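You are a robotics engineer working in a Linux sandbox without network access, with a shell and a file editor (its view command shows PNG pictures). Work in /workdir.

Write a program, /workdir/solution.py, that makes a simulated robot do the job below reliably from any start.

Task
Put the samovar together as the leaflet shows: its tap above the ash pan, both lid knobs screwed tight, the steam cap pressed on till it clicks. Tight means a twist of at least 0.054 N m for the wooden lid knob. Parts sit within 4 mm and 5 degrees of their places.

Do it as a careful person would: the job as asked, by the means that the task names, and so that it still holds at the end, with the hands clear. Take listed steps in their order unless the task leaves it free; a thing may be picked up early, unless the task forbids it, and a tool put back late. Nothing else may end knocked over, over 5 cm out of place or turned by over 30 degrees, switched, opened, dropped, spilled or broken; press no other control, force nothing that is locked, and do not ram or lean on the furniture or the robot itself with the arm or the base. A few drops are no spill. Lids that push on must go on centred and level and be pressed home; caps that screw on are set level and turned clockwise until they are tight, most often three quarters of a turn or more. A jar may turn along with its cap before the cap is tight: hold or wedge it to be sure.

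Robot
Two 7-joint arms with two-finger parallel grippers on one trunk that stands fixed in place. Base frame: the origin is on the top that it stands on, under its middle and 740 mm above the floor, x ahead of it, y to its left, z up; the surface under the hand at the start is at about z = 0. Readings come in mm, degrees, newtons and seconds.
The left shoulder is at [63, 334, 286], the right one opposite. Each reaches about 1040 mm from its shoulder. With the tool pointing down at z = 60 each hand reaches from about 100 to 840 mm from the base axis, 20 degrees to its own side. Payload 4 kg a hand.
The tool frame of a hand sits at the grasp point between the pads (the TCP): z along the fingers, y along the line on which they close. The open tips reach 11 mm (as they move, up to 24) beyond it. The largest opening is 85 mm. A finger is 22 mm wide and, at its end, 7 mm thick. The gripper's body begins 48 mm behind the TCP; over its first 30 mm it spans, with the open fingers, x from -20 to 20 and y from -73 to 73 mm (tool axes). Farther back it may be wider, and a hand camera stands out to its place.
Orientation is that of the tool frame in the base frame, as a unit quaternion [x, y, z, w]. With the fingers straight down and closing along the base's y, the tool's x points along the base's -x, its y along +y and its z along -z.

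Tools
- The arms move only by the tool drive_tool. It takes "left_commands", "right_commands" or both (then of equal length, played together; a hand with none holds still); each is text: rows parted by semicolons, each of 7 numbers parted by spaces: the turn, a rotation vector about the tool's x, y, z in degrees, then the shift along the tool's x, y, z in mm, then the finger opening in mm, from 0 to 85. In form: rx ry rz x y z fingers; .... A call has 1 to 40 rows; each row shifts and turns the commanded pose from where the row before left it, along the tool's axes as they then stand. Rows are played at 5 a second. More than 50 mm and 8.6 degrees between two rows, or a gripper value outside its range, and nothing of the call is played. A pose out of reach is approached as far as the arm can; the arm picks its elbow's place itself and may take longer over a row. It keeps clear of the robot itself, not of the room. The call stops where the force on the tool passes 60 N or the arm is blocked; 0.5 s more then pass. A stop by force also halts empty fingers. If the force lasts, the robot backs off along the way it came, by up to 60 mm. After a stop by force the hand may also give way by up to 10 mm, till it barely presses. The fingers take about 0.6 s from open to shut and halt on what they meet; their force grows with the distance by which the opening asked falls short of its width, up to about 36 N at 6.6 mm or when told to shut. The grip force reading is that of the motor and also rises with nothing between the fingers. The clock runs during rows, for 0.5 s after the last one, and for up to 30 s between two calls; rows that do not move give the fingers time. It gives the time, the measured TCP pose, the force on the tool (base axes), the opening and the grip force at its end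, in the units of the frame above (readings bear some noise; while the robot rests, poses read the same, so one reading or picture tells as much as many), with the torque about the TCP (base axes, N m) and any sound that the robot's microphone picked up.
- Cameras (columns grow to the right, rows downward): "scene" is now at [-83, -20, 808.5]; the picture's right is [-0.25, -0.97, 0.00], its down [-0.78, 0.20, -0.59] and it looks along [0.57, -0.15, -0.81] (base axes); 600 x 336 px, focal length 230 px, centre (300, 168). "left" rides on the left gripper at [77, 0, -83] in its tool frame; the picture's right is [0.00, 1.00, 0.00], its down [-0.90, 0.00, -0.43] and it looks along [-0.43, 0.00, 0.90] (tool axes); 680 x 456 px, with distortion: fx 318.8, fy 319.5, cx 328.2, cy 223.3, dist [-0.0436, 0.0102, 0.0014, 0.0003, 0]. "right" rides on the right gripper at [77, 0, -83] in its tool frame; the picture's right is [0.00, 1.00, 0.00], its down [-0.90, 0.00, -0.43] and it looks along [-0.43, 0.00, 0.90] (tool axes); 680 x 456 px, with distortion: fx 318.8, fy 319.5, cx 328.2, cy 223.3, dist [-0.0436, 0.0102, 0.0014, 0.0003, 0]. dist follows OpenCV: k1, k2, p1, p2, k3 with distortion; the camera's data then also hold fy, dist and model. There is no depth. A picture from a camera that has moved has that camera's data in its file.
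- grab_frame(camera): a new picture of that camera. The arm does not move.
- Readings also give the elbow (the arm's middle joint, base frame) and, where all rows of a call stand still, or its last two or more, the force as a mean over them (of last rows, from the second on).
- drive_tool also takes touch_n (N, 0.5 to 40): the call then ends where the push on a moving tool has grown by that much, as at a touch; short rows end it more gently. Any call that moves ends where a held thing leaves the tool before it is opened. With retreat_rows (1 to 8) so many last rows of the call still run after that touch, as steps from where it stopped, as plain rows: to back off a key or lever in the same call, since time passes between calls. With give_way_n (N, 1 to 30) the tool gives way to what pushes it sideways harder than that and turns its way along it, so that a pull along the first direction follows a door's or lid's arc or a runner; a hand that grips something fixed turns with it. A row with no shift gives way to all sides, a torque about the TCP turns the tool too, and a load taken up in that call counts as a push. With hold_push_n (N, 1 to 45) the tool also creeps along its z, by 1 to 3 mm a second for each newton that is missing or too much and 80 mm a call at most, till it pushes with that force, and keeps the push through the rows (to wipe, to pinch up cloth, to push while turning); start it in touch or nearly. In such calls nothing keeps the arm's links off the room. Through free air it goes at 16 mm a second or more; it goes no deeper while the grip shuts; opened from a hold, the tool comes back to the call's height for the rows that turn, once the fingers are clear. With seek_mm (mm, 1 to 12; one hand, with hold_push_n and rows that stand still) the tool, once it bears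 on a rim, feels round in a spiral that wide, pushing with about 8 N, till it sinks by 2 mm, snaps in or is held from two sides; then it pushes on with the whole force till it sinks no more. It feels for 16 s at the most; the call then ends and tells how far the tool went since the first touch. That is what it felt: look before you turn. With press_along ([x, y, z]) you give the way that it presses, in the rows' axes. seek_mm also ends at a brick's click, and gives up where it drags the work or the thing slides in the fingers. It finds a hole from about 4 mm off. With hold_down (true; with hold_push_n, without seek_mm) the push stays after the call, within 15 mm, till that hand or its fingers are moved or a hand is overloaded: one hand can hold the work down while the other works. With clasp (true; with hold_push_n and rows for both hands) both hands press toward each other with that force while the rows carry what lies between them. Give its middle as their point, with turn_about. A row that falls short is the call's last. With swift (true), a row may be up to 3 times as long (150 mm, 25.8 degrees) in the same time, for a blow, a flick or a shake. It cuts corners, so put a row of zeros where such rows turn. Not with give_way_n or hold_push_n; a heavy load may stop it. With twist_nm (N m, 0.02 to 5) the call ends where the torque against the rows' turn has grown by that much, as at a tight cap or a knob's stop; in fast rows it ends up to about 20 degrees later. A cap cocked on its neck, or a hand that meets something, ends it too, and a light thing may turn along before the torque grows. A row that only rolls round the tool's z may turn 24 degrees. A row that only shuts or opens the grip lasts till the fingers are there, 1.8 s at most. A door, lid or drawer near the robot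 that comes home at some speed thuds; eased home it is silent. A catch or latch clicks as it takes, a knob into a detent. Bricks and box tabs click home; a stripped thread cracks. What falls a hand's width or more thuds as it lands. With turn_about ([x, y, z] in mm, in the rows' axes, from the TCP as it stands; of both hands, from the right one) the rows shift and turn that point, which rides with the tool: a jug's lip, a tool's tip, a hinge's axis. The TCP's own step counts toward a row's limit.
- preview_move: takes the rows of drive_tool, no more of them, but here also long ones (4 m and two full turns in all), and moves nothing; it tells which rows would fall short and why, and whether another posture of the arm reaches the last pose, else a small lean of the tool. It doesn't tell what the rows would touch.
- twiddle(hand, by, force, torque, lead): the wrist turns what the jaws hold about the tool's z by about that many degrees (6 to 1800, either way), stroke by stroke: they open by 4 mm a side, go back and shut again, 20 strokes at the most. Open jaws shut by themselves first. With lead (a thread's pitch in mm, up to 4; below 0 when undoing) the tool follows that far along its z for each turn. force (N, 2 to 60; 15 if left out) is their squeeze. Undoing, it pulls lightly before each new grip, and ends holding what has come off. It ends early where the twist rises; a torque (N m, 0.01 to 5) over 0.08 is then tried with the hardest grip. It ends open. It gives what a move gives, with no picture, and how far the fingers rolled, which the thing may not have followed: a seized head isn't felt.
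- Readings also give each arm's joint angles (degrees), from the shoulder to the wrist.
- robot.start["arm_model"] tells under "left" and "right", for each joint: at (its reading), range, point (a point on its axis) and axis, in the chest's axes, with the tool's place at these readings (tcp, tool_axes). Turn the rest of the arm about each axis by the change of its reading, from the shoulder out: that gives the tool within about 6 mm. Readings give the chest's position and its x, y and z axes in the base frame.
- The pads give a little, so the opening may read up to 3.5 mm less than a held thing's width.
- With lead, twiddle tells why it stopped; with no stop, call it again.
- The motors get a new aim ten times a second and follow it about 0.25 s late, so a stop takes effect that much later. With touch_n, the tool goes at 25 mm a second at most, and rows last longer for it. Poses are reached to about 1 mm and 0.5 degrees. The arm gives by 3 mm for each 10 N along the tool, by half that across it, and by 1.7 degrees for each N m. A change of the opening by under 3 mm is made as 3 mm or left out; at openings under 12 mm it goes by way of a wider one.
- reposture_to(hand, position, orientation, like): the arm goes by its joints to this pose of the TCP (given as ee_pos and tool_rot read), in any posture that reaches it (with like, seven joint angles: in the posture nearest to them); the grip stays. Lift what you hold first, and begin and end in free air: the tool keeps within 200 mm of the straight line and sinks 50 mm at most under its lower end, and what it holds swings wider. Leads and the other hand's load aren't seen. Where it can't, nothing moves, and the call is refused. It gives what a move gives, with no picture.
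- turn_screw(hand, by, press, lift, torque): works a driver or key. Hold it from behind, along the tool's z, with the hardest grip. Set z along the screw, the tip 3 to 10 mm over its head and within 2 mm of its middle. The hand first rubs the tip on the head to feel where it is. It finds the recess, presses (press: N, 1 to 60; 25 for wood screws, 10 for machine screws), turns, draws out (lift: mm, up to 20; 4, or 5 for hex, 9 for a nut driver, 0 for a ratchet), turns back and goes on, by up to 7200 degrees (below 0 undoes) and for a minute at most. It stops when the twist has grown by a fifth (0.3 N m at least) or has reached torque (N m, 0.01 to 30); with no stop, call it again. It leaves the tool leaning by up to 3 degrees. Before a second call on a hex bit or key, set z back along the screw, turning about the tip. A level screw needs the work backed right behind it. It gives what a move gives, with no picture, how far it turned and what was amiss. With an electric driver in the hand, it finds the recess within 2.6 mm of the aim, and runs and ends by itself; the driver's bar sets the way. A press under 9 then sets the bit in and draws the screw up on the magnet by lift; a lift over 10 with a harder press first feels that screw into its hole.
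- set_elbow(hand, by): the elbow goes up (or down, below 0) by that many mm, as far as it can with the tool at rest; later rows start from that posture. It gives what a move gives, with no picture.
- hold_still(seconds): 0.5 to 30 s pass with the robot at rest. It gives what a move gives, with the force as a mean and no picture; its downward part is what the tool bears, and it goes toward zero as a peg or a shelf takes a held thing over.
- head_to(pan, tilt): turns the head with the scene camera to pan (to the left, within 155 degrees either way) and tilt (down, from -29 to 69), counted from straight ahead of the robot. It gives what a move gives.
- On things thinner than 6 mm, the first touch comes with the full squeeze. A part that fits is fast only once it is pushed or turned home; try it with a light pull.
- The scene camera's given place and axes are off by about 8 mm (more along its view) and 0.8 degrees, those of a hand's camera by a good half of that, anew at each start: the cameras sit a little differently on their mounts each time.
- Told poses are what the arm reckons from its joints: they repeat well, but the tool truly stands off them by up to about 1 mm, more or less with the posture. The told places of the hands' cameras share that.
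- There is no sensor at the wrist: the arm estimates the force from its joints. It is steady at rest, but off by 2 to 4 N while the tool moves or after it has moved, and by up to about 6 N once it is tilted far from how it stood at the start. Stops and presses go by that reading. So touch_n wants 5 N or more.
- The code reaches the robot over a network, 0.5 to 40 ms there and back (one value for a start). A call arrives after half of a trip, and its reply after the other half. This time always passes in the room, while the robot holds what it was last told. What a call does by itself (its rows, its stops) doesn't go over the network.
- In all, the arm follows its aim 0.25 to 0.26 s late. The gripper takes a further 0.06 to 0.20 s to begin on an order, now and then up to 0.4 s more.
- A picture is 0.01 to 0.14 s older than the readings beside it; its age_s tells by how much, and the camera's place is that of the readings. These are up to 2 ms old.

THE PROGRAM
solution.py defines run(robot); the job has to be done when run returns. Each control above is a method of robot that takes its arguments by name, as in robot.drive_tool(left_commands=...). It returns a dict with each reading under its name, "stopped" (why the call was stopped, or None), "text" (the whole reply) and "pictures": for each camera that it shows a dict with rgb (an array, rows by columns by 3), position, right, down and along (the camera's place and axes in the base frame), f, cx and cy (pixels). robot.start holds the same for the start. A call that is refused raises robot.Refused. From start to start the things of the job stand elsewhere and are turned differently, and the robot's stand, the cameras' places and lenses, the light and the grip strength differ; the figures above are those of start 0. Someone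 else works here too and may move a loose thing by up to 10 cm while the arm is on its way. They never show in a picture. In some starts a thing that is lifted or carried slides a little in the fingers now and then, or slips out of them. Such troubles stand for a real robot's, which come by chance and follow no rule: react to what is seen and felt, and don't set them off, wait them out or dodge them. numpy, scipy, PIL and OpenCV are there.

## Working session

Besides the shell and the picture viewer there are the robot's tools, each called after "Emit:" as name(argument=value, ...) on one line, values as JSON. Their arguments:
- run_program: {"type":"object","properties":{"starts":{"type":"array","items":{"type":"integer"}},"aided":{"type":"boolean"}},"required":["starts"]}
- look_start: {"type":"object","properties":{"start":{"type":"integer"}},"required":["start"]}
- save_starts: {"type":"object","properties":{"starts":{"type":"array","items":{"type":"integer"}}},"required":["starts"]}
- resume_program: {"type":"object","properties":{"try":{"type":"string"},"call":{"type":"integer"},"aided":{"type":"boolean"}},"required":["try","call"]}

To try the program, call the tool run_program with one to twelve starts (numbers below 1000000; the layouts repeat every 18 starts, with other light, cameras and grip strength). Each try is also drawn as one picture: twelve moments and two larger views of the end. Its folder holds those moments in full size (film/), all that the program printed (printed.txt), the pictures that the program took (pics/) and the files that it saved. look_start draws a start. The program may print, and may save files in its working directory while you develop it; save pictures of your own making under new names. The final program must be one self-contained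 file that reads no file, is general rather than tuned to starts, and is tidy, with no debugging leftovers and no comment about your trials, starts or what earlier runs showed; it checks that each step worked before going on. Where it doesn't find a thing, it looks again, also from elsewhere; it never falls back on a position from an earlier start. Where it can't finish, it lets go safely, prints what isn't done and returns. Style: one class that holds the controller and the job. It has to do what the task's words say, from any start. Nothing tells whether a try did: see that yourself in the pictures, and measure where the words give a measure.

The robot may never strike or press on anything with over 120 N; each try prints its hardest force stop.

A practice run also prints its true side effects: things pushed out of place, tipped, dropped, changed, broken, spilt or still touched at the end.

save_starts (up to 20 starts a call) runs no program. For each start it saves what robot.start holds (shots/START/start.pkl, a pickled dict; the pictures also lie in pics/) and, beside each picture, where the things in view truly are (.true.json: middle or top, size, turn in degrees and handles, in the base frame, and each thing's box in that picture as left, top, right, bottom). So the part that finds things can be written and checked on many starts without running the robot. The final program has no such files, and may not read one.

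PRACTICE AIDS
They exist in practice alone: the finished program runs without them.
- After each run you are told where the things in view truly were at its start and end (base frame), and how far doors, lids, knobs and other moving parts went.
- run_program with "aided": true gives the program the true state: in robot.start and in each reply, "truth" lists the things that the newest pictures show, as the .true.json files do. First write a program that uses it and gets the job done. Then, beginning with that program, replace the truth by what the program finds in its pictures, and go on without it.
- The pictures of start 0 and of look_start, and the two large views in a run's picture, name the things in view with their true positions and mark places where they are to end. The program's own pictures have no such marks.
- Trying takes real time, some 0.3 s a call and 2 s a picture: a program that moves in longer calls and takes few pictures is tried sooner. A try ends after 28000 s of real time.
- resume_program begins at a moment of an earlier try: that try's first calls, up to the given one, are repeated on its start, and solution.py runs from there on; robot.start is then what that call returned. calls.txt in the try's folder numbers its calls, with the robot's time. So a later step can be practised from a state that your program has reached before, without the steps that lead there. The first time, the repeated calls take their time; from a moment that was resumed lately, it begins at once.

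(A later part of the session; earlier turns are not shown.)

```bash
cd /workdir; grep -n "ahead" src_016/*.py | head -3; grep -h "confirm boiler\| in boiler" runs/016*/lines.txt runs/015*/lines.txt | cut -c1-120 | sed 's/  */ /g'; cat off.py; cat t11.py
```

```text
123 in boiler pecks 1 [-0.2 0.3 -0.1] F [0.4, -0.5, -6.5]
127 confirm boiler 0.59/567 [-1. -0.3 -0.3] y-0.5 t0.3 err [-1. 0. -0.] 178.9 t0
127 in boiler pecks 1 [ 0.2 -0.1 -0.3] F [-0.2, 1.0, -4.6]
131 confirm boiler 0.58/566 [ 0.1 0.4 -0. ] y0.3 t0.2 err [-0.8 -1.1 0.3] -178.9 t0
108 in boiler pecks 1 [-0.8 -0.1 -0.4] F [1.1, 0.9, -4.8]
112 confirm boiler 0.56/658 [ 0.5 1.7 -0.7] y-0.2 t0.3 err [ 0.2 1.1 -0.4] -0.1 t0
117 in boiler pecks 1 [-0.1 -0.2 0. ] F [0.5, -0.7, -4.8]
121 confirm boiler 0.62/570 [-0.1 -0.1 -0.2] y0.2 t0.3 err [-0.7 0.1 0.1] -179.9 t0
118 in boiler pecks 1 [ 0.1 0.5 -0.1] F [-0.6, -0.1, -4.6]
122 confirm boiler 0.56/651 [ 1.3 -0.2 -0. ] y0.3 t0.2 err [ 1.2 -0.4 0.3] -0.5 t0
129 in boiler pecks 1 [ 0.1 -0.3 0. ] F [-1.7, -0.5, -4.2]
133 confirm boiler 0.54/658 [ 0.5 -1.4 0.2] y-0.0 t0.3 err [ 1.4 -1. 0.6] -0.7 t0
154 in boiler pecks 1 [-0.1 0.3 0.3] F [0.1, 1.0, -1.6]
158 confirm boiler 0.56/661 [ 0.1 1.7 -0.4] y-0.3 t0.1 err [-0.1 0.3 -0.1] 0.0 t0
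108 in boiler pecks 1 [ 0.8 -0.6 -0. ] F [-1.5, -0.9, -4.5]
112 confirm boiler 0.49/659 [1.5 0.1 0.3] y-0.2 t0.6 err [1.3 0.4 0.5] 0.3 t0
"""offline helpers: from off import *"""
import glob,json,pickle,time,re
for f in sorted(glob.glob('src/*.py')): exec(open(f).read())
STATE=''; exec(open('dev.py').read().split('class Spy')[0])
import dat
np.set_printoptions(precision=2,suppress=True,linewidth=200)
def mount_of(c): return frame(c[:3],c[3:])
def load_run(run,only=None):
    shots=pickle.load(open(f'runs/{run}/shots.pkl','rb'))
    files=sorted([f for f in glob.glob(f'runs/{run}/pics/*.png') if not f.split('/')[-1].startswith('000_') and 'scene' not in f],key=lambda f:int(f.split('/')[-1].split('_')[0]))[-len(shots):]
    V={}
    for s,f in zip(shots,files):
        if only is not None and s['n'] not in only: continue
        p=json.load(open(f[:-4]+'.json')); p['position']=carry(s['tool'],CAMERA); p['rgb']=cv2.imread(f)[...,::-1]
        v=make_view(p,mount_of(s['mount'])); v.hand=s['hand']; v.tool=s['tool']; v.screens=[(hand_body(round(s['w'])),s['tool'])]; v.s=s; v.n=s['n']; V[s['n']]=v
    return V
def truths(*lists):
    out={}
    for l in lists:
        for t in l or []:
            k=TRUE.get(t['name'])
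            if k=='knob': k='knob%d'%min([i for i in range(9) if 'knob%d'%i not in out or np.linalg.norm(out['knob%d'%i][:2,3]-t['centre'][:2])<5])
            if k: out[k]=true_pose(t)
    return out
def kind_of(k): return 'knob' if 'knob' in k else k
def overlay(v,items,focus=None,W=None,margin=12):
    """items: (body,pose) list; focus: index of the item to zoom on"""
    P=[]
    for i,(b,T) in enumerate(items):
        idx,w=shown_edges(v,b,T,[x for j,x in enumerate(items) if j!=i]); P.append((project(v,carry(T,b.rows[idx,:3])),w))
    lo,hi,k=np.zeros(2),v.size-1.,1
    if focus is not None and len(P[focus][0]): lo=P[focus][0].min(0)-margin; hi=P[focus][0].max(0)+margin
    if W: k=W/(hi-lo).max()
    im=cv2.warpAffine(v.rgb[...,::-1].copy(),np.array([[-k,0,hi[0]*k],[0,-k,hi[1]*k]]),tuple(((hi-lo)*k).astype(int).tolist()),flags=cv2.INTER_CUBIC)
    for px,w in P:
        for p,ww in zip((hi-px)*k,w): cv2.circle(im,tuple(np.round(p*8).astype(int).tolist()),7,(255,0,255) if ww==1 else (255,255,0),-1,cv2.LINE_AA,3)
    cv2.putText(im,str(getattr(v,'n','')),(2,12),0,.45,(0,0,255)); return im
def show(ims,name='a',W=1400): cv2.imwrite(f'pics/{name}.png',dat.tile(ims,W))
STARTS=(0,2,5,6,8,10,11,16,21,23,35,41)
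def survey_of(st):
    V=[];ts=[]
    for f in sorted(glob.glob(f'runs/008_start{st}/v*.pkl')):
        p=pickle.load(open(f,'rb')); ts+=p['truth']
        if 'p' in p:
            T=frame(p['p'],Rotation.from_quat(p['q']).as_rotvec(degrees=True)); p['position']=carry(T,CAMERA)
        v=make_view(p); v.hand=p['hand']; v.n=len(V)
        if 'p' in p: v.tool=T; v.screens=[(hand_body(85),T)]
        V.append(v)
    return V,truths(ts)
from off import *
import sys,resource
rss=lambda:resource.getrusage(0).ru_maxrss//1024
print('base',rss())
class R:
    def __init__(s,st): s.start=pickle.load(open(f'shots/0/start.pkl','rb'))
run=sys.argv[1]; sh=pickle.load(open(f'runs/{run}/shots.pkl','rb')); T=truths(*[s['truth'] for s in sh[:int(sys.argv[2])]]); d=SamovarAssembler(R(0)); print('bodies',rss())
V=list(load_run(run,[s['n'] for s in sh[:int(sys.argv[2])]]).values()); print('views',rss())
for v in V: v.pose=v.told; v.free=free_pixels(v)
def rep():
    out={}
    for n,p in d.parts.items():
        if p.pose is None: out[n]=None; continue
        k=min([k for k in T if kind_of(k)==p.kind],key=lambda k:distance(T[k],p.pose)); e=distance(T[k],p.pose)
        y=wrap(yaw_of(inverse(T[k])@p.pose),{"grate":36,"foot":90,"tap plug":180}.get(n,360)) if n in ("grate","foot","tap plug","boiler","lid","teapot","ash pan") else 0
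        if e>1.8 or abs(y)>2: out[n]=round(float(e),1),round(float(y))
    print(out,{h:m.change.round(1).tolist() for h,m in d.mounts.items()},rss(),'%.0f'%(time.time()-t))
t=time.time()
for h in HANDS: d.calibrate(h,V[:16])
for i in range(2):
    for p in d.parts.values(): p.pose=None
    d.search(list(d.parts.values()),[v for v in V if d.mounts[v.hand].known]); rep()
    for h in HANDS: d.calibrate(h,V)
print(len(leaflet_face(V)),rss())
```

```bash
cd /workdir; ls; wc -l src/*.py dev.py
```

```text
ba.py
base_dev.py
build.py
dat.py
dev.py
ed.py
el.py
fake.py
kin0.py
l2.sh
leaf.py
lg.py
ln.sh
models_dev.py
models_init.py
mont.py
mounts.pkl
mv.py
off.py
ov.py
pics
pos.pkl
refine.py
runs
shots
solution.py
src
src_016
src_017
src_018
start0
t1.py
t10.py
t11.py
t12.py
t13.py
t14.py
t15.py
t16.py
t17.py
t18.py
t19.py
t2.py
t20.py
t3.py
t4.py
t5.py
t6.py
t7.py
t8.py
t9.py
tmp1.py
v1.py
v2.py
x1.py
x2.py
x3.py
x4.py
x5.py
x6.py
x7.py
x8.py
xa.py
yw.py
  226 src/a_geom.py
  174 src/b_models.py
  202 src/c_vision.py
  155 src/c_wsearch.py
   85 src/d_arm.py
   77 src/e_steps.py
  786 src/f_job.py
  110 dev.py
 1815 total
```

```bash
cd /workdir; cat src/e_steps.py; cat src/d_arm.py
```

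```text
# ---------------------------------------------------------------- the leaflet's steps

ALL_ROUND = tuple(range(0, 360, 30))
TENTHS = tuple(range(0, 360, 36))
HALVES = (0, 180)


def step(name, base, seat, depth, grips, alike=(0,), **more):
    """A part's seat on its base, how deep it goes in, its grips, and the turns that leave it looking alike.

    It may also have a way in other than downward, a height at which it rests proud until it is fastened, a choice of
    spins at its seat, a firmer push, less slack to slide in the fingers, and a yaw that it is set ahead by because
    tightening the knobs drags it back.
    """
    usual = dict(kind=name, way=-UP, proud=0.0, spins=alike, push=5, slack=16, ahead=0.0)
    return Record(name=name, base=base, seat=np.array(seat), depth=depth, grips=grips, alike=alike, **{**usual, **more})


def pinches(at, width, bite, yaws=(0,), leans=(0, -10, 10, -20, 20), roll=0, spare=14, about=(0,), cost=0):
    """Grips as tool poses in the part's frame, with the finger tips a bite beyond the point that they pinch.

    A part that is held by its middle is a little nearer to the camera's side than its outline suggests.
    """
    return [Record(pose=upright((0, 0, 0), turn) @ pointing_down(at, yaw, lean, roll if yaw < 180 else -roll)
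                   @ frame(UP * (bite - finger_reach(width))), width=width, cost=cost + abs(lean) / 4,
                   pinch=frame(UP * (finger_reach(width) - bite), (0, -lean, 0)),
                   bias=frame((0 if any(at[:2]) else 0.7, 0, 0)),
                   opening=min(width + spare, 85), release=min(width + spare - 6, 85))
            for turn in about for yaw in yaws for lean in leans]


STEPS = [
    step('ash pan', 'foot', (0, -19.3, 20), 69, way=np.array([0.0, 1.0, 0.0]),
         grips=[*pinches((0, -41, 13), 15.8, 7, [90], (-10, -15, -20)),
                *pinches((0, -41, 13), 15.8, 7, [270], (10, 15, 20))], slack=10),
    step('grate', 'foot', (0, 0, 62.5), 21.5, pinches((0, 0, 20), 14, 12), TENTHS),
    step('boiler', 'foot', (0, 0, 72.3), 12, pinches((0, 60.6, 115), 3, 20, HALVES, (0, -10, 10), roll=8, spare=28,
                                                     about=(0, 45, 135, 180, 225, 315)), ahead=1.5),
    step('tap plug', 'boiler', (0, -95, 28.7), 21.3, pinches((0, 0, 38), 27.8, 7, [90]), HALVES, ahead=1.5),
    step('flue pipe', 'boiler', (0, 0, 19.7), 13, pinches((0, 0, 138), 41.8, 13), ALL_ROUND),
    step('lid', 'boiler', (0, 0, 118), 43, pinches((0, 0, 16), 49.6, 2.5, range(45, 360, 90), [0]), slack=4,
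         ahead=3.0),
    step('steam cap', 'lid', (0, 44, 12.5), 7, pinches((0, 0, 9), 15.8, 5), ALL_ROUND,
         proud=2.2, spins=(90, 270), push=12, slack=9),
    *[step(side + ' knob', 'lid', (x, 0, 12.5), 9, pinches((0, 0, 16), 20.8, 8, leans=[0]), ALL_ROUND,
           kind='knob', proud=4.2, spins=HALVES, push=12, slack=12) for side, x in (('left', -47), ('right', 47))],
    step('crown', 'flue pipe', (0, 0, 135.8), 14, pinches((0, 0, 36), 76.6, 9), ALL_ROUND),
    step('teapot', 'crown', (0, 0, 33.7), 7,
         grips=[*pinches((55.5, 0, 35), 8, 14, [0], (0, -10, 10)), *pinches((55.5, 0, 35), 8, 14, [180], [0], cost=8)]),
    step('strainer', 'teapot', (0, 0, 34.3), 31.7, pinches((0, 0, 37), 53.8, 4), ALL_ROUND),
    step('teapot lid', 'strainer', (0, 0, 34.3), 6.3, pinches((0, 0, 24), 13.4, 5.5), ALL_ROUND, slack=8),
]


def salvage(step, rest, spins):
    """The step with grips for a fallen part: across its axis, leaning towards its top, or, if it is squat, anyhow."""
    lying, grips = resting(step.kind, rest), []
    points = carry(lying, body_of(step.kind).rows[:, :3])
    ways = [(carry(lying, UP * rest.pinch), rest.width, yaw, lean * side, 0)
            for lean in (-15, 0, 15, 30, 40, 50, 60) for yaw, side in ((0, 1), (180, -1))]
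    if np.ptp(points[:, 0]) < 35:
        for yaw, lean, aside in product(range(0, 360, 30), (0, -25, 25), (0, -6, 6)):
            axes = upright((0, 0, 0), yaw)[:3, :3].T
            ways.append((UP * points[:, 2].max() / 2 + axes[0] * aside, np.ptp(points @ axes[1]), yaw, lean,
                         2 + abs(aside) / 2 + 8 * (yaw % 90 > 0)))
    for at, width, yaw, lean, cost in ways:
        grip = pinches(at, width, 6, [yaw], [lean], spare=12, cost=cost)[0]
        pose = raised(grip.pose, max(0, 1.5 - carry(grip.pose, finger_tips(width))[:, 2].min()))
        grips.append(Record(**{**vars(grip), 'pose': inverse(lying) @ pose, 'bias': np.eye(4)}))
    return Record(**{**vars(step), 'grips': grips, 'spins': spins, 'alike': ALL_ROUND if rest.tilt == 180 else (0,)})


def hover_height(step, grip):
    """How far above its grip the hand is well clear of the part, or has lifted it clear."""
    return max(body_of(step.kind).rows[:, 2].max() + 45 - grip.pose[2, 3], 12 - step.depth * step.way[2])


# ---------------------------------------------------------------- the arms

HANDS = ('right', 'left')
SHOULDER = {'left': np.array([60, 330, 285.8]), 'right': np.array([60, -330, 285.8])}
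SENSE = {'left': np.array([-1, 1, 1, 1, 1, 1, 1]), 'right': np.array([1, 1, -1, 1, -1, 1, -1])}
LOWEST = np.array([-175, -126, -175, 2, -175, -117, -175])
HIGHEST = np.array([175, 126, 175, 145, 175, 117, 175])
UPPER_ARM, FOREARM, WRIST_TO_TCP = 420.8, 314.4, 309.5
CAMERA = np.array([77.0, 0.0, -83.0])


def pointing_down(at, yaw, lean=0.0, roll=0.0):
    """A tool pose with the fingers down, leant about their closing line and rolled across it."""
    return upright(at, yaw) @ frame(turn=(roll, 0, 0)) @ frame(turn=(0, 180 + lean, 0))


def heading_of(pose):
    """The yaw of a tool that points down."""
    return np.degrees(np.arctan2(-pose[0, 1], pose[1, 1]))


def joint_angles(hand, pose):
    """The angles that reach the pose with the elbow high, and their least distance from a limit."""
    shoulder, wrist = SHOULDER[hand], carry(pose, -WRIST_TO_TCP * UP)
    span = np.linalg.norm(wrist - shoulder)
    if not 200 < span < UPPER_ARM + FOREARM - 4:
        return None, -1.0
    line = (wrist - shoulder) / span
    along = (UPPER_ARM ** 2 - FOREARM ** 2 + span ** 2) / (2 * span)
    upward, swing = unit(UP - line * line[2]), np.radians(np.arange(-40, 41, 5))[:, None]
    outward = np.cos(swing) * upward + np.sin(swing) * np.cross(line, upward)
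    upper = unit(along * line + np.sqrt(UPPER_ARM ** 2 - along ** 2) * outward)
    back = upper[:, :2] @ line[:2] < 0
    first = np.c_[np.arctan2(upper[:, 1], upper[:, 0]) + np.pi * back, np.arccos(upper[:, 2]) * (1 - 2 * back)]
    turn = Rotation.from_euler('ZY', first)
    lower = turn.inv().apply(unit(wrist - shoulder - UPPER_ARM * upper))
    second = np.c_[np.arctan2(lower[:, 1], lower[:, 0]), np.arccos(lower[:, 2])]
    rest = (turn * Rotation.from_euler('ZY', second)).inv().as_matrix() @ (pose[:3, :3] * [-1, -1, 1])
    third = np.c_[np.arctan2(rest[:, 1, 2], rest[:, 0, 2]), np.arccos(np.clip(rest[:, 2, 2], -1, 1)),
                  np.arctan2(rest[:, 2, 1], -rest[:, 2, 0])]
    angles = wrap(np.degrees(np.c_[first, second, third]) * SENSE[hand])
    margins = np.minimum(angles - LOWEST, HIGHEST - angles).min(1)
    best = np.argmax(np.minimum(margins, 15) - np.degrees(np.abs(swing[:, 0])) / 10)
    return angles[best], margins[best]


def arm_at(hand, angles):
    """The tool's pose at these angles, and points along the middle of the arm's links."""
    angles = np.asarray(angles, float) * SENSE[hand]
    pose, joints = frame(SHOULDER[hand]), [SHOULDER[hand]]
    for turns, length in zip(np.split(angles, [2, 4]), (UPPER_ARM, FOREARM, WRIST_TO_TCP)):
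        pose[:3, :3] = pose[:3, :3] @ Rotation.from_euler('ZYZ'[:len(turns)], turns, degrees=True).as_matrix()
        pose[:3, 3] += pose[:3, 2] * length
        joints.append(pose[:3, 3].copy())
    joints[-1] = carry(pose, -170 * UP)
    return pose @ upright((0, 0, 0), 180), np.vstack([spaced(a, b, 40) for a, b in zip(joints, joints[1:])])


def looking_at(point, distance, yaw, lean):
    """The tool pose that shows the point in the open part of the hand camera's picture."""
    pose = pointing_down((0, 0, 0), yaw, lean)
    sight = np.array([-np.sin(np.radians(17.5)), 0, np.cos(np.radians(17.5))])
    return moved(pose, point - carry(pose, CAMERA + distance * sight))


def higher_postures(hand, angles):
    """The posture and ever higher ones: straight up while that is in reach, then drawn back at the shoulder."""
    postures = [np.array(angles)]
    for _ in range(6):
        higher, margin = joint_angles(hand, raised(arm_at(hand, postures[-1])[0], 60))
        if margin < 3 or np.abs(higher - postures[-1]).max() > 45:
            higher = np.clip(postures[-1] + [0, -7, 0, 0, 0, 7, 0], LOWEST + 2, HIGHEST - 2)
        postures.append(higher)
    return [tuple(posture.tolist()) for posture in postures]


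def wrist_first_or_last(start, end):
    """Stops between two postures that leave a long turn of the last joint to a quicker move of its own."""
    change = np.subtract(end, start)
    spare = np.sign(change[6]) * (abs(change[6]) - np.abs(change[:6]).max())
    if spare * np.sign(change[6]) < 30:
        return [[]]
    return [[(*start[:6], start[6] + spare)], [(*end[:6], end[6] - spare)], []]
```

```bash
cd /workdir; sed -n 1,400p src/f_job.py
```

```text
# ---------------------------------------------------------------- the controller and the job

LARGEST_FIRST = ('boiler', 'lid', 'crown', 'foot', 'teapot', 'teapot lid', 'strainer', 'grate', 'flue pipe', 'ash pan',
                 'knob', 'steam cap', 'tap plug')
LANDMARKS = LARGEST_FIRST[:5]
CONVINCING = {'knob': 0.52, 'steam cap': 0.52, 'tap plug': 0.33}
STATIONS = [('left', (500, 120)), ('right', (450, -450)), ('right', (540, -170)), ('right', (500, 80)),
            ('right', (220, -140)), ('left', (540, 330)), ('left', (280, 200)), ('right', (250, -560)),
            ('left', (350, 560))]
PECKS = [np.zeros(2)] + [radius * np.array([np.cos(angle), np.sin(angle)]) for radius, count in ((1.1, 5), (2.2, 7))
                         for angle in np.arange(count) * 4 * np.pi / count]
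STROKE, KNOB_TORQUE = 90, 0.1
ALLOWED = 0.85
ATTEMPTS = 7


class Setback(Exception):
    """Something went wrong that another attempt may mend."""


class DeadEnd(Exception):
    """The job cannot be finished."""


class SamovarAssembler:
    def __init__(self, robot):
        self.robot, self.state = robot, robot.start
        self.opening = dict.fromkeys(HANDS, 85.0)
        self.aim = {hand: self.tool(hand) for hand in HANDS}
        self.mounts = {hand: Record(change=np.zeros(6), known=False) for hand in HANDS}
        self.parts = {name: Record(name=name, kind=kind, body=body_of(kind), pose=None, home=None, lost=True,
                                   seated=name == 'foot', decoys=[], tried=[])
                      for name, kind in [('foot', 'foot')] + [(step.name, step.kind) for step in STEPS]}
        self.foot = self.parts['foot']
        self.leaflet = np.zeros((0, 3))
        self.overview = []
        self.held = None
        self.started = self.front_known = self.snapped = False

    # ------------------------------------------------------------ moving

    def tool(self, hand):
        pose = frame(self.state[hand + '_ee_pos'])
        pose[:3, :3] = Rotation.from_quat(self.state[hand + '_tool_rot']).as_matrix()
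        return pose

    def drive(self, hand, steps, **options):
        """Play steps, each a pose relative to the one before; tells whether the call was stopped."""
        rows = [' '.join('%.3f' % v for v in [*turn_of(s), *s[:3, 3], self.opening[hand]]) for s in steps]
        self.state = self.robot.drive_tool(**{hand + '_commands': ';'.join(rows)}, **options)
        aims, tool, stopped = list(accumulate([self.aim[hand], *steps], np.matmul)), self.tool(hand), self.state['stopped']
        if stopped and "row's line" in stopped:
            line = unit((aims[-1] - aims[0])[:3, 3])
            nearest = min(aims, key=partial(distance, tool))
            self.aim[hand] = moved(nearest, line * ((tool - nearest)[:3, 3] @ line))
        else:
            self.aim[hand] = tool if stopped or distance(aims[-1], tool) > 3 else aims[-1]
        for sound in re.findall(r'\b(snap|click|pop)\b', ' '.join(re.findall(r'heard:(.*)', self.state['text']))):
            self.snapped = sound != 'pop'
        return stopped

    def glide(self, hand, goal, pace=25.0, **options):
        """Move straight to a pose nearby, by so many mm a row; tells whether the call was stopped."""
        change = inverse(self.aim[hand]) @ goal
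        shift, turn = change[:3, 3], turn_of(change)
        count = int(np.clip(np.ceil(max(np.linalg.norm(shift) / pace, np.linalg.norm(turn) / 8.4) - 0.01), 0, 39))
        poses = [frame(shift * share, turn * share) for share in np.linspace(0, 1, count + 1)]
        return self.drive(hand, [inverse(a) @ b for a, b in zip(poses, poses[1:])] + [np.eye(4)], **options)

    def jaws(self, hand, opening):
        self.opening[hand] = opening
        self.drive(hand, [np.eye(4)])
        return self.state[hand + '_width']

    def roll(self, hand, angle):
        """Turn the last joint by an angle."""
        count = min(int(abs(angle) // 8.4) + 1, 39)
        if self.drive(hand, [frame(turn=UP * angle * SENSE[hand][6] / count)] * count + [np.eye(4)]):
            raise Setback('the wrist was stopped')

    def known(self, *ignored):
        """The parts whose places are known, but for the one in hand."""
        return [part for part in self.parts.values()
                if not part.lost and not any(part is other for other in (*ignored, self.held and self.held.part))]

    def obstacles(self, *ignored):
        """A search tree of points on the things around, and on the robot's posts."""
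        posts = [lathe([(0, 0), (radius, 0), (radius, height), (0, height)], (x, y, 0)).rows[::12, :3] for
                 x, y, radius, height in ((0, 0, 45, 130), (-110, 0, 30, 800), (60, 330, 55, 220), (60, -330, 55, 220))]
        return cKDTree(np.vstack([self.leaflet, *posts, *[carry(p.pose, p.body.skin) for p in self.known(*ignored)]]))

    def room_at(self, hand, angles, obstacles):
        """How much room the arm, its hand and their load have at these angles, up to 40 mm."""
        pose, links = arm_at(hand, angles)
        points = hand_body(round(self.state[hand + '_width'])).rough
        if self.held and self.held.hand == hand:
            points = np.vstack([points, carry(self.held.pose, self.held.part.body.rough)])
        points = carry(pose, points)
        return min(40, points[:, 2].min() - 8, obstacles.query(points, distance_upper_bound=40)[0].min(),
                   obstacles.query(links[4:], distance_upper_bound=105)[0].min() - 65)

    def first_free(self, hand, poses, room):
        """The first of the poses that is within reach and leaves that much room, or None."""
        obstacles = self.obstacles()
        for pose in poses:
            angles, margin = joint_angles(hand, pose)
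            if margin > 4 and self.room_at(hand, angles, obstacles) >= room:
                return pose
        return None

    def travel(self, hand, goal):
        """Go to a pose by the joints, by way of higher postures where things are in the way."""
        here, (there, margin) = np.array(self.state[hand + '_joint angles']), joint_angles(hand, goal)
        if margin < 1:
            raise Setback('a pose is out of reach')
        obstacles = self.obstacles()
        ample = min(28, 0.7 * self.room_at(hand, here, obstacles), 0.7 * self.room_at(hand, there, obstacles))
        ups, downs = higher_postures(hand, here), higher_postures(hand, there)

        @lru_cache(maxsize=None)
        def is_clear(a, b, needed):
            between = np.linspace(a, b, int(np.abs(np.subtract(a, b)) @ [4, 4, 3, 3, 2, 2, 1] / 6) + 2)
            return all(self.room_at(hand, angles, obstacles) >= needed for angles in between)

        ways = [[*ups[:up + 1], *between, *downs[down::-1]]
                for up, down in sorted(product(range(len(ups)), range(len(downs))), key=sum)
                for between in wrist_first_or_last(ups[up], downs[down])]
        way = next((way for needed in (ample, min(ample, 8)) for way in ways
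                    if all(is_clear(a, b, needed) for a, b in zip(way, way[1:]))), None)
        if way is None:
            raise Setback('there is no clear way')
        for before, angles in zip(way, way[1:]):
            if before[:6] == angles[:6]:
                self.roll(hand, angles[6] - before[6])
            else:
                self.reposture(hand, goal if angles is way[-1] else arm_at(hand, angles)[0], angles)
            self.feel_load()
        self.glide(hand, goal)

    def reposture(self, hand, pose, angles):
        self.state = self.robot.reposture_to(hand=hand, position=pose[:3, 3].tolist(), like=list(angles),
                                             orientation=Rotation.from_matrix(pose[:3, :3]).as_quat().tolist())
        self.aim[hand] = self.tool(hand) if self.state['stopped'] else pose
        if self.state['stopped']:
            self.feel_load()
            raise Setback('the arm was stopped')

    def park(self, hand):
        goal = pointing_down((300, 540 * np.sign(SHOULDER[hand][1]), 380), 180)
        if distance(self.tool(hand), goal) > 20:
            self.travel(hand, goal)

    def make_way_for(self, hand):
        self.park(HANDS[hand == HANDS[0]])

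    # ------------------------------------------------------------ seeing

    def look(self, hand):
        change, tool = self.mounts[hand].change, self.tool(hand)
        picture = {**self.robot.grab_frame(camera=hand)['pictures'][hand], 'position': carry(tool, CAMERA)}
        view = make_view(picture, frame(change[:3], change[3:]))
        view.hand, view.tool = hand, tool
        view.screens = [(hand_body(round(self.state[hand + '_width'])), tool)]
        view.free = free_pixels(view)
        if self.held and self.held.hand == hand:
            self.see_load(view)
            view.screens.append((self.held.part.body, self.held.part.pose))
        return view

    def look_all_round(self, hand, spot):
        """Four views from high over a spot, with the wrist turned on between them."""
        self.make_way_for(hand)
        rolls = np.array([-135, -45, 45, 135]) * (1 if self.state[hand + '_joint angles'][6] < 0 else -1)
        inward = unit(SHOULDER[hand][:2] - spot)
        choices = (joint_angles(hand, pointing_down((*(spot + inward * nearer), height), 180))
                   for nearer in range(0, 600, 40) for height in (max(335, self.stack_top() + 65), 335))
        obstacles = self.obstacles()
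        angles = next((angles for angles, margin in choices if margin > 8 and
                       all(self.room_at(hand, [*angles[:6], roll], obstacles) >= 35 for roll in rolls)), None)
        if angles is None:
            return []
        self.opening[hand] = 85
        self.travel(hand, arm_at(hand, [*angles[:6], rolls[0]])[0])
        views = [self.look(hand)]
        for turn in np.diff(rolls):
            self.roll(hand, turn)
            views.append(self.look(hand))
        return views

    def look_from(self, hand, part, sides, lean):
        """Slanting views of a part from close by, from about these bearings."""
        top, views = carry(part.pose, part.body.rough)[:, 2].max(), []
        point = np.r_[part.pose[:2, 3], max(top - 25, (top + part.pose[2, 3]) / 2)]
        for side in sides:
            choices = product((0, 20, -20, 40, -40), (175, 215, 270), (lean, lean + 10, lean - 15))
            pose = self.first_free(hand, (looking_at(point, away + 0.4 * np.ptp(part.body.rough[:, 0]),
                                                     side + 180 + turn, slant) for turn, away, slant in choices), 30)
            if pose is not None:
                self.travel(hand, pose)
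                views.append(self.look(hand))
        return views

    def scenery(self, *ignored):
        return [(part.body, part.pose) for part in self.known(*ignored)]

    def measure(self, part, views, leeway, reach):
        """Fit a part's pose to the views, within a reach of where it is thought to be."""
        others = self.scenery(part)
        spans = dict(x=(reach, 1.5), y=(reach, 1.5), yaw=(42 * (part.kind == 'tap plug' and not part.seated), 6))
        found = fit([track(part.body, likeliest(views, part.body, part.pose, spans, others), leeway)], views, others, FINE)
        found.sure = found.score > 0.85 * CONVINCING.get(part.kind, 0.4)
        return found

    def calibrate(self, hand, views):
        """Find how the camera sits on the hand, from views of the larger parts from several sides."""
        mount, views = self.mounts[hand], [view for view in views if view.hand == hand]
        parts = [part for part in self.known() if part.kind in LANDMARKS]
        if not views:
            return
        things = ([(part.body, part.pose) for part in parts]
                  or [(body_of(kind), rough_place(views, kind)) for kind in ('lid', 'crown')])
        tracks = [track(body, pose, STANDING * (0.4 if parts else 1.5)) for body, pose in things]
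        fit(tracks, views, scales=(() if mount.known else (18, 8, 4)) + FINE, mount=mount)
        mount.known = max(thing.score for thing in tracks) > 0.5
        if not mount.known:
            mount.change = np.zeros(6)
            for view in views:
                view.pose = view.told

    def search(self, parts, views):
        """Look for these parts all over the table; once the work has begun, they may lie anywhere and anyhow."""
        for part in parts:
            part.lost = True
        views = [view for view in views if self.mounts[view.hand].known]
        if not views:
            return
        area = area_under(views)
        level = lru_cache(maxsize=20)(partial(level_edges, views, area))
        for part in sorted(parts, key=lambda part: LARGEST_FIRST.index(part.kind)):
            others, fits = self.scenery(), []
            taken = cKDTree(np.vstack([carry(pose, body.skin)[:, :2] for body, pose in others] + [(9e3, 9e3)]))
            floors = [0] if part is self.foot else [BOARD, 0] if self.started else [BOARD]
            for rest, floor in product(rests_of(part.kind) if self.started else [STANDS], floors):
                points = carry(resting(part.kind, rest), part.body.rough)
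                clear = (spot for spot, match in peaks(*outline_map(level, part.kind, floor, rest), area, floor, 25)
                         if match > 0.1 and np.mean(taken.query(carry(spot, points)[:, :2])[0] < 3) < 0.2
                         and sum(np.linalg.norm(spot[:2, 3] - decoy) < 12 for decoy in part.decoys) < 2)
                for spot in islice(clear, 4):
                    near = [view for view in views if np.linalg.norm((view.pose - spot)[:2, 3]) < 330]
                    fits.append(settle(near, part.kind, rest, spot, others))
            best = max(fits, key=lambda found: found.score * min(found.seen, 50), default=None)
            if best and best.score > CONVINCING.get(part.kind, 0.4) and best.seen > 40:
                part.pose, part.lost = best.pose, False

    def examine(self, part):
        """Look at a part that was found again from close by, to tell just how it rests."""
        spot = middle_of(part)
        hand, others, fits = self.nearest_hand(spot), self.scenery(part), []
        side = bearing(spot, SHOULDER[hand])
        self.make_way_for(hand)
        views = self.look_from(hand, part, (side - 65, side + 65), -15)
        for rest, floor in product(rests_of(part.kind), (BOARD, 0)):
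            lying = resting(part.kind, rest)
            for yaw in range(0, 360, 30) if part.kind in FALLEN and rest.tilt < 180 else [yaw_of(part.pose)]:
                base, spans = upright((*spot, floor), yaw), dict(x=(6, 2), y=(6, 2), yaw=(15, 7.5))
                base = likeliest(views, part.body, base @ lying, spans, others, base) @ inverse(lying)
                fits.append(settle(views, part.kind, rest, base, others))
        level = max(fits, key=lambda found: found.score)
        askew = fit([track(part.body, level.pose, ASKEW, frame(carry(level.pose, part.body.rough.mean(0))))],
                    views, others, (3, 3, 2, 2, 1.5, 1.5, 1, 1, 0.8))
        best = askew if askew.score > 1.08 * level.score else level
        if best.score > 0.85 * CONVINCING.get(part.kind, 0.4):
            part.pose = best.pose
        elif views:
            part.decoys.append(spot)
            part.lost = True
        return best

    def tour(self, stations):
        """Look from one station after another, and tell after each what has been seen so far."""
        self.overview = []
        for hand, spot in stations:
            self.overview += self.look_all_round(hand, np.array(spot))
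            yield self.overview

    def survey(self):
        """Find the parts, how the cameras sit on the hands, and where the leaflet stands."""
        for hand in HANDS:
            if self.aim[hand][2, 3] < 330:
                self.glide(hand, raised(self.aim[hand], 335 - self.aim[hand][2, 3]))
        for views in islice(self.tour(STATIONS), 3, None):
            for kinds in (LANDMARKS, LARGEST_FIRST):
                for hand in HANDS:
                    self.calibrate(hand, views)
                self.search([part for part in self.parts.values() if part.kind in kinds], views)
            if not len(self.leaflet):
                self.leaflet = leaflet_face([view for view in views if self.mounts[view.hand].known])
            if not any(part.lost for part in self.parts.values()):
                break
        if not any(mount.known for mount in self.mounts.values()):
            raise DeadEnd('the kit cannot be found')
        self.started = True

    def find_again(self, part):
        """Search for a part that is not where it was, from over that place first."""
        stations = [*STATIONS[1:], STATIONS[0]]
        if part.pose is not None:
            spot = part.pose[:2, 3]
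            hand = self.nearest_hand(spot)
            stations[:0] = [(hand, spot + nearer * unit(SHOULDER[hand][:2] - spot)) for nearer in (0, 130)]
        for views in self.tour(stations):
            for _ in range(3):
                self.search([part], views[-16:])
                if part.lost:
                    break
                if part is not self.foot:
                    self.examine(part)
                if not part.lost:
                    return
        raise DeadEnd('the %s cannot be found' % part.name)

    def find_foot_again(self):
        """Find the foot after it was moved, with whatever it carries."""
        before, riders = self.foot.pose, [part for part in self.parts.values() if part.seated and part is not self.foot]
        for part in riders:
            part.lost = True
        self.find_again(self.foot)
        self.front_known = bool(riders)
        if riders:
            self.foot.pose = min(self.sides_of_foot(), key=lambda side: abs(yaw_of(inverse(before) @ side)))
        for part in riders:
            part.pose, part.lost = self.foot.pose @ inverse(before) @ part.pose, False

    def lose(self, part, reason):
        part.lost, part.seated = True, part is self.foot
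        raise Setback(reason)

    def nearest_hand(self, spot):
        hands = [hand for hand in HANDS if self.mounts[hand].known]
        return min(hands, key=lambda hand: np.linalg.norm(SHOULDER[hand][:2] - spot))

    def sides_of_foot(self):
        return [turned_by(self.foot.pose, turn) for turn in range(0, 360, 90)]

    def find_front(self):
        """Turn the foot's frame so that its front is the wall with the recess for the ash pan."""
        hand = self.nearest_hand(self.foot.pose[:2, 3])
        self.make_way_for(hand)

        def contrast(side, views):
            values = [value for view in views if (value := recess_contrast(view, side)) is not None]
            return np.median(values) if values else 0.1 - 0.02 * side[0, 1]

        seen = []
        for side in sorted(self.sides_of_foot(), key=lambda side: -contrast(side, self.overview)):
            self.foot.pose = side
            views = self.look_from(hand, self.foot, [yaw_of(side) - 90], -28)
            found = self.measure(self.foot, views, ON_ITS_LEVEL, 4.5)
            if views and not found.sure:
                self.lose(self.foot, 'the foot has been moved')
            seen.append((contrast(found.pose, views), found.pose))
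            if seen[-1][0] > 0.22:
                break
        self.foot.pose, self.front_known = max(seen, key=lambda pair: pair[0])[1], True

    # ------------------------------------------------------------ choosing grips

    def stack(self):
        return [part for part in self.known() if part.seated]

    def stack_top(self):
        return max([carry(part.pose, part.body.rough)[:, 2].max() for part in self.stack()], default=0)

    def goal_of(self, step):
        base = self.parts[step.base].pose
        return upright(carry(upright(base[:3, 3], yaw_of(base)), step.seat), yaw_of(self.foot.pose) + step.ahead)

    def option(self, hand, pose, opening, obstacles, lead, floor):
        """How awkward it is to reach the pose from a lead away (infinite if it can't be), and the wrist's angle."""
        if carry(pose, finger_tips(opening))[:, 2].min() < floor + 0.5:
            return np.inf, 0
        (angles, margin), (higher, higher_margin) = joint_angles(hand, pose), joint_angles(hand, moved(pose, lead))
        margin = min(margin, higher_margin)
        if margin < 4 or np.abs(angles - higher).max() > 60:
            return np.inf, 0
        skin = hand_body(round(opening)).skin[::3]
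        points = carry(pose, skin)
        room = min(15, points[skin[:, 2] < -40, 2].min() - floor - 4,
                   obstacles.query(arm_at(hand, angles)[1][4:])[0].min() - 75,
                   *[obstacles.query(points + shift, distance_upper_bound=15)[0].min()
                     for shift in (0, 20 * UP, 40 * UP, lead)])
        return (np.inf if room < 2.5 else 40 / room + 40 / min(margin, 25)), angles[6]

    def plan(self, step, start, goal, lead):
        """The hand, the grip and the turns of start and goal with which a part is best moved; None if there is none."""
        part, best = self.parts[step.name], Record(cost=np.inf)
        obstacles, floors = self.obstacles(part), [floor_under(step.kind, pose) for pose in (start, goal)]
        wrist_range = 120 if step.kind == 'knob' and goal[2, 3] > 100 else 180
```

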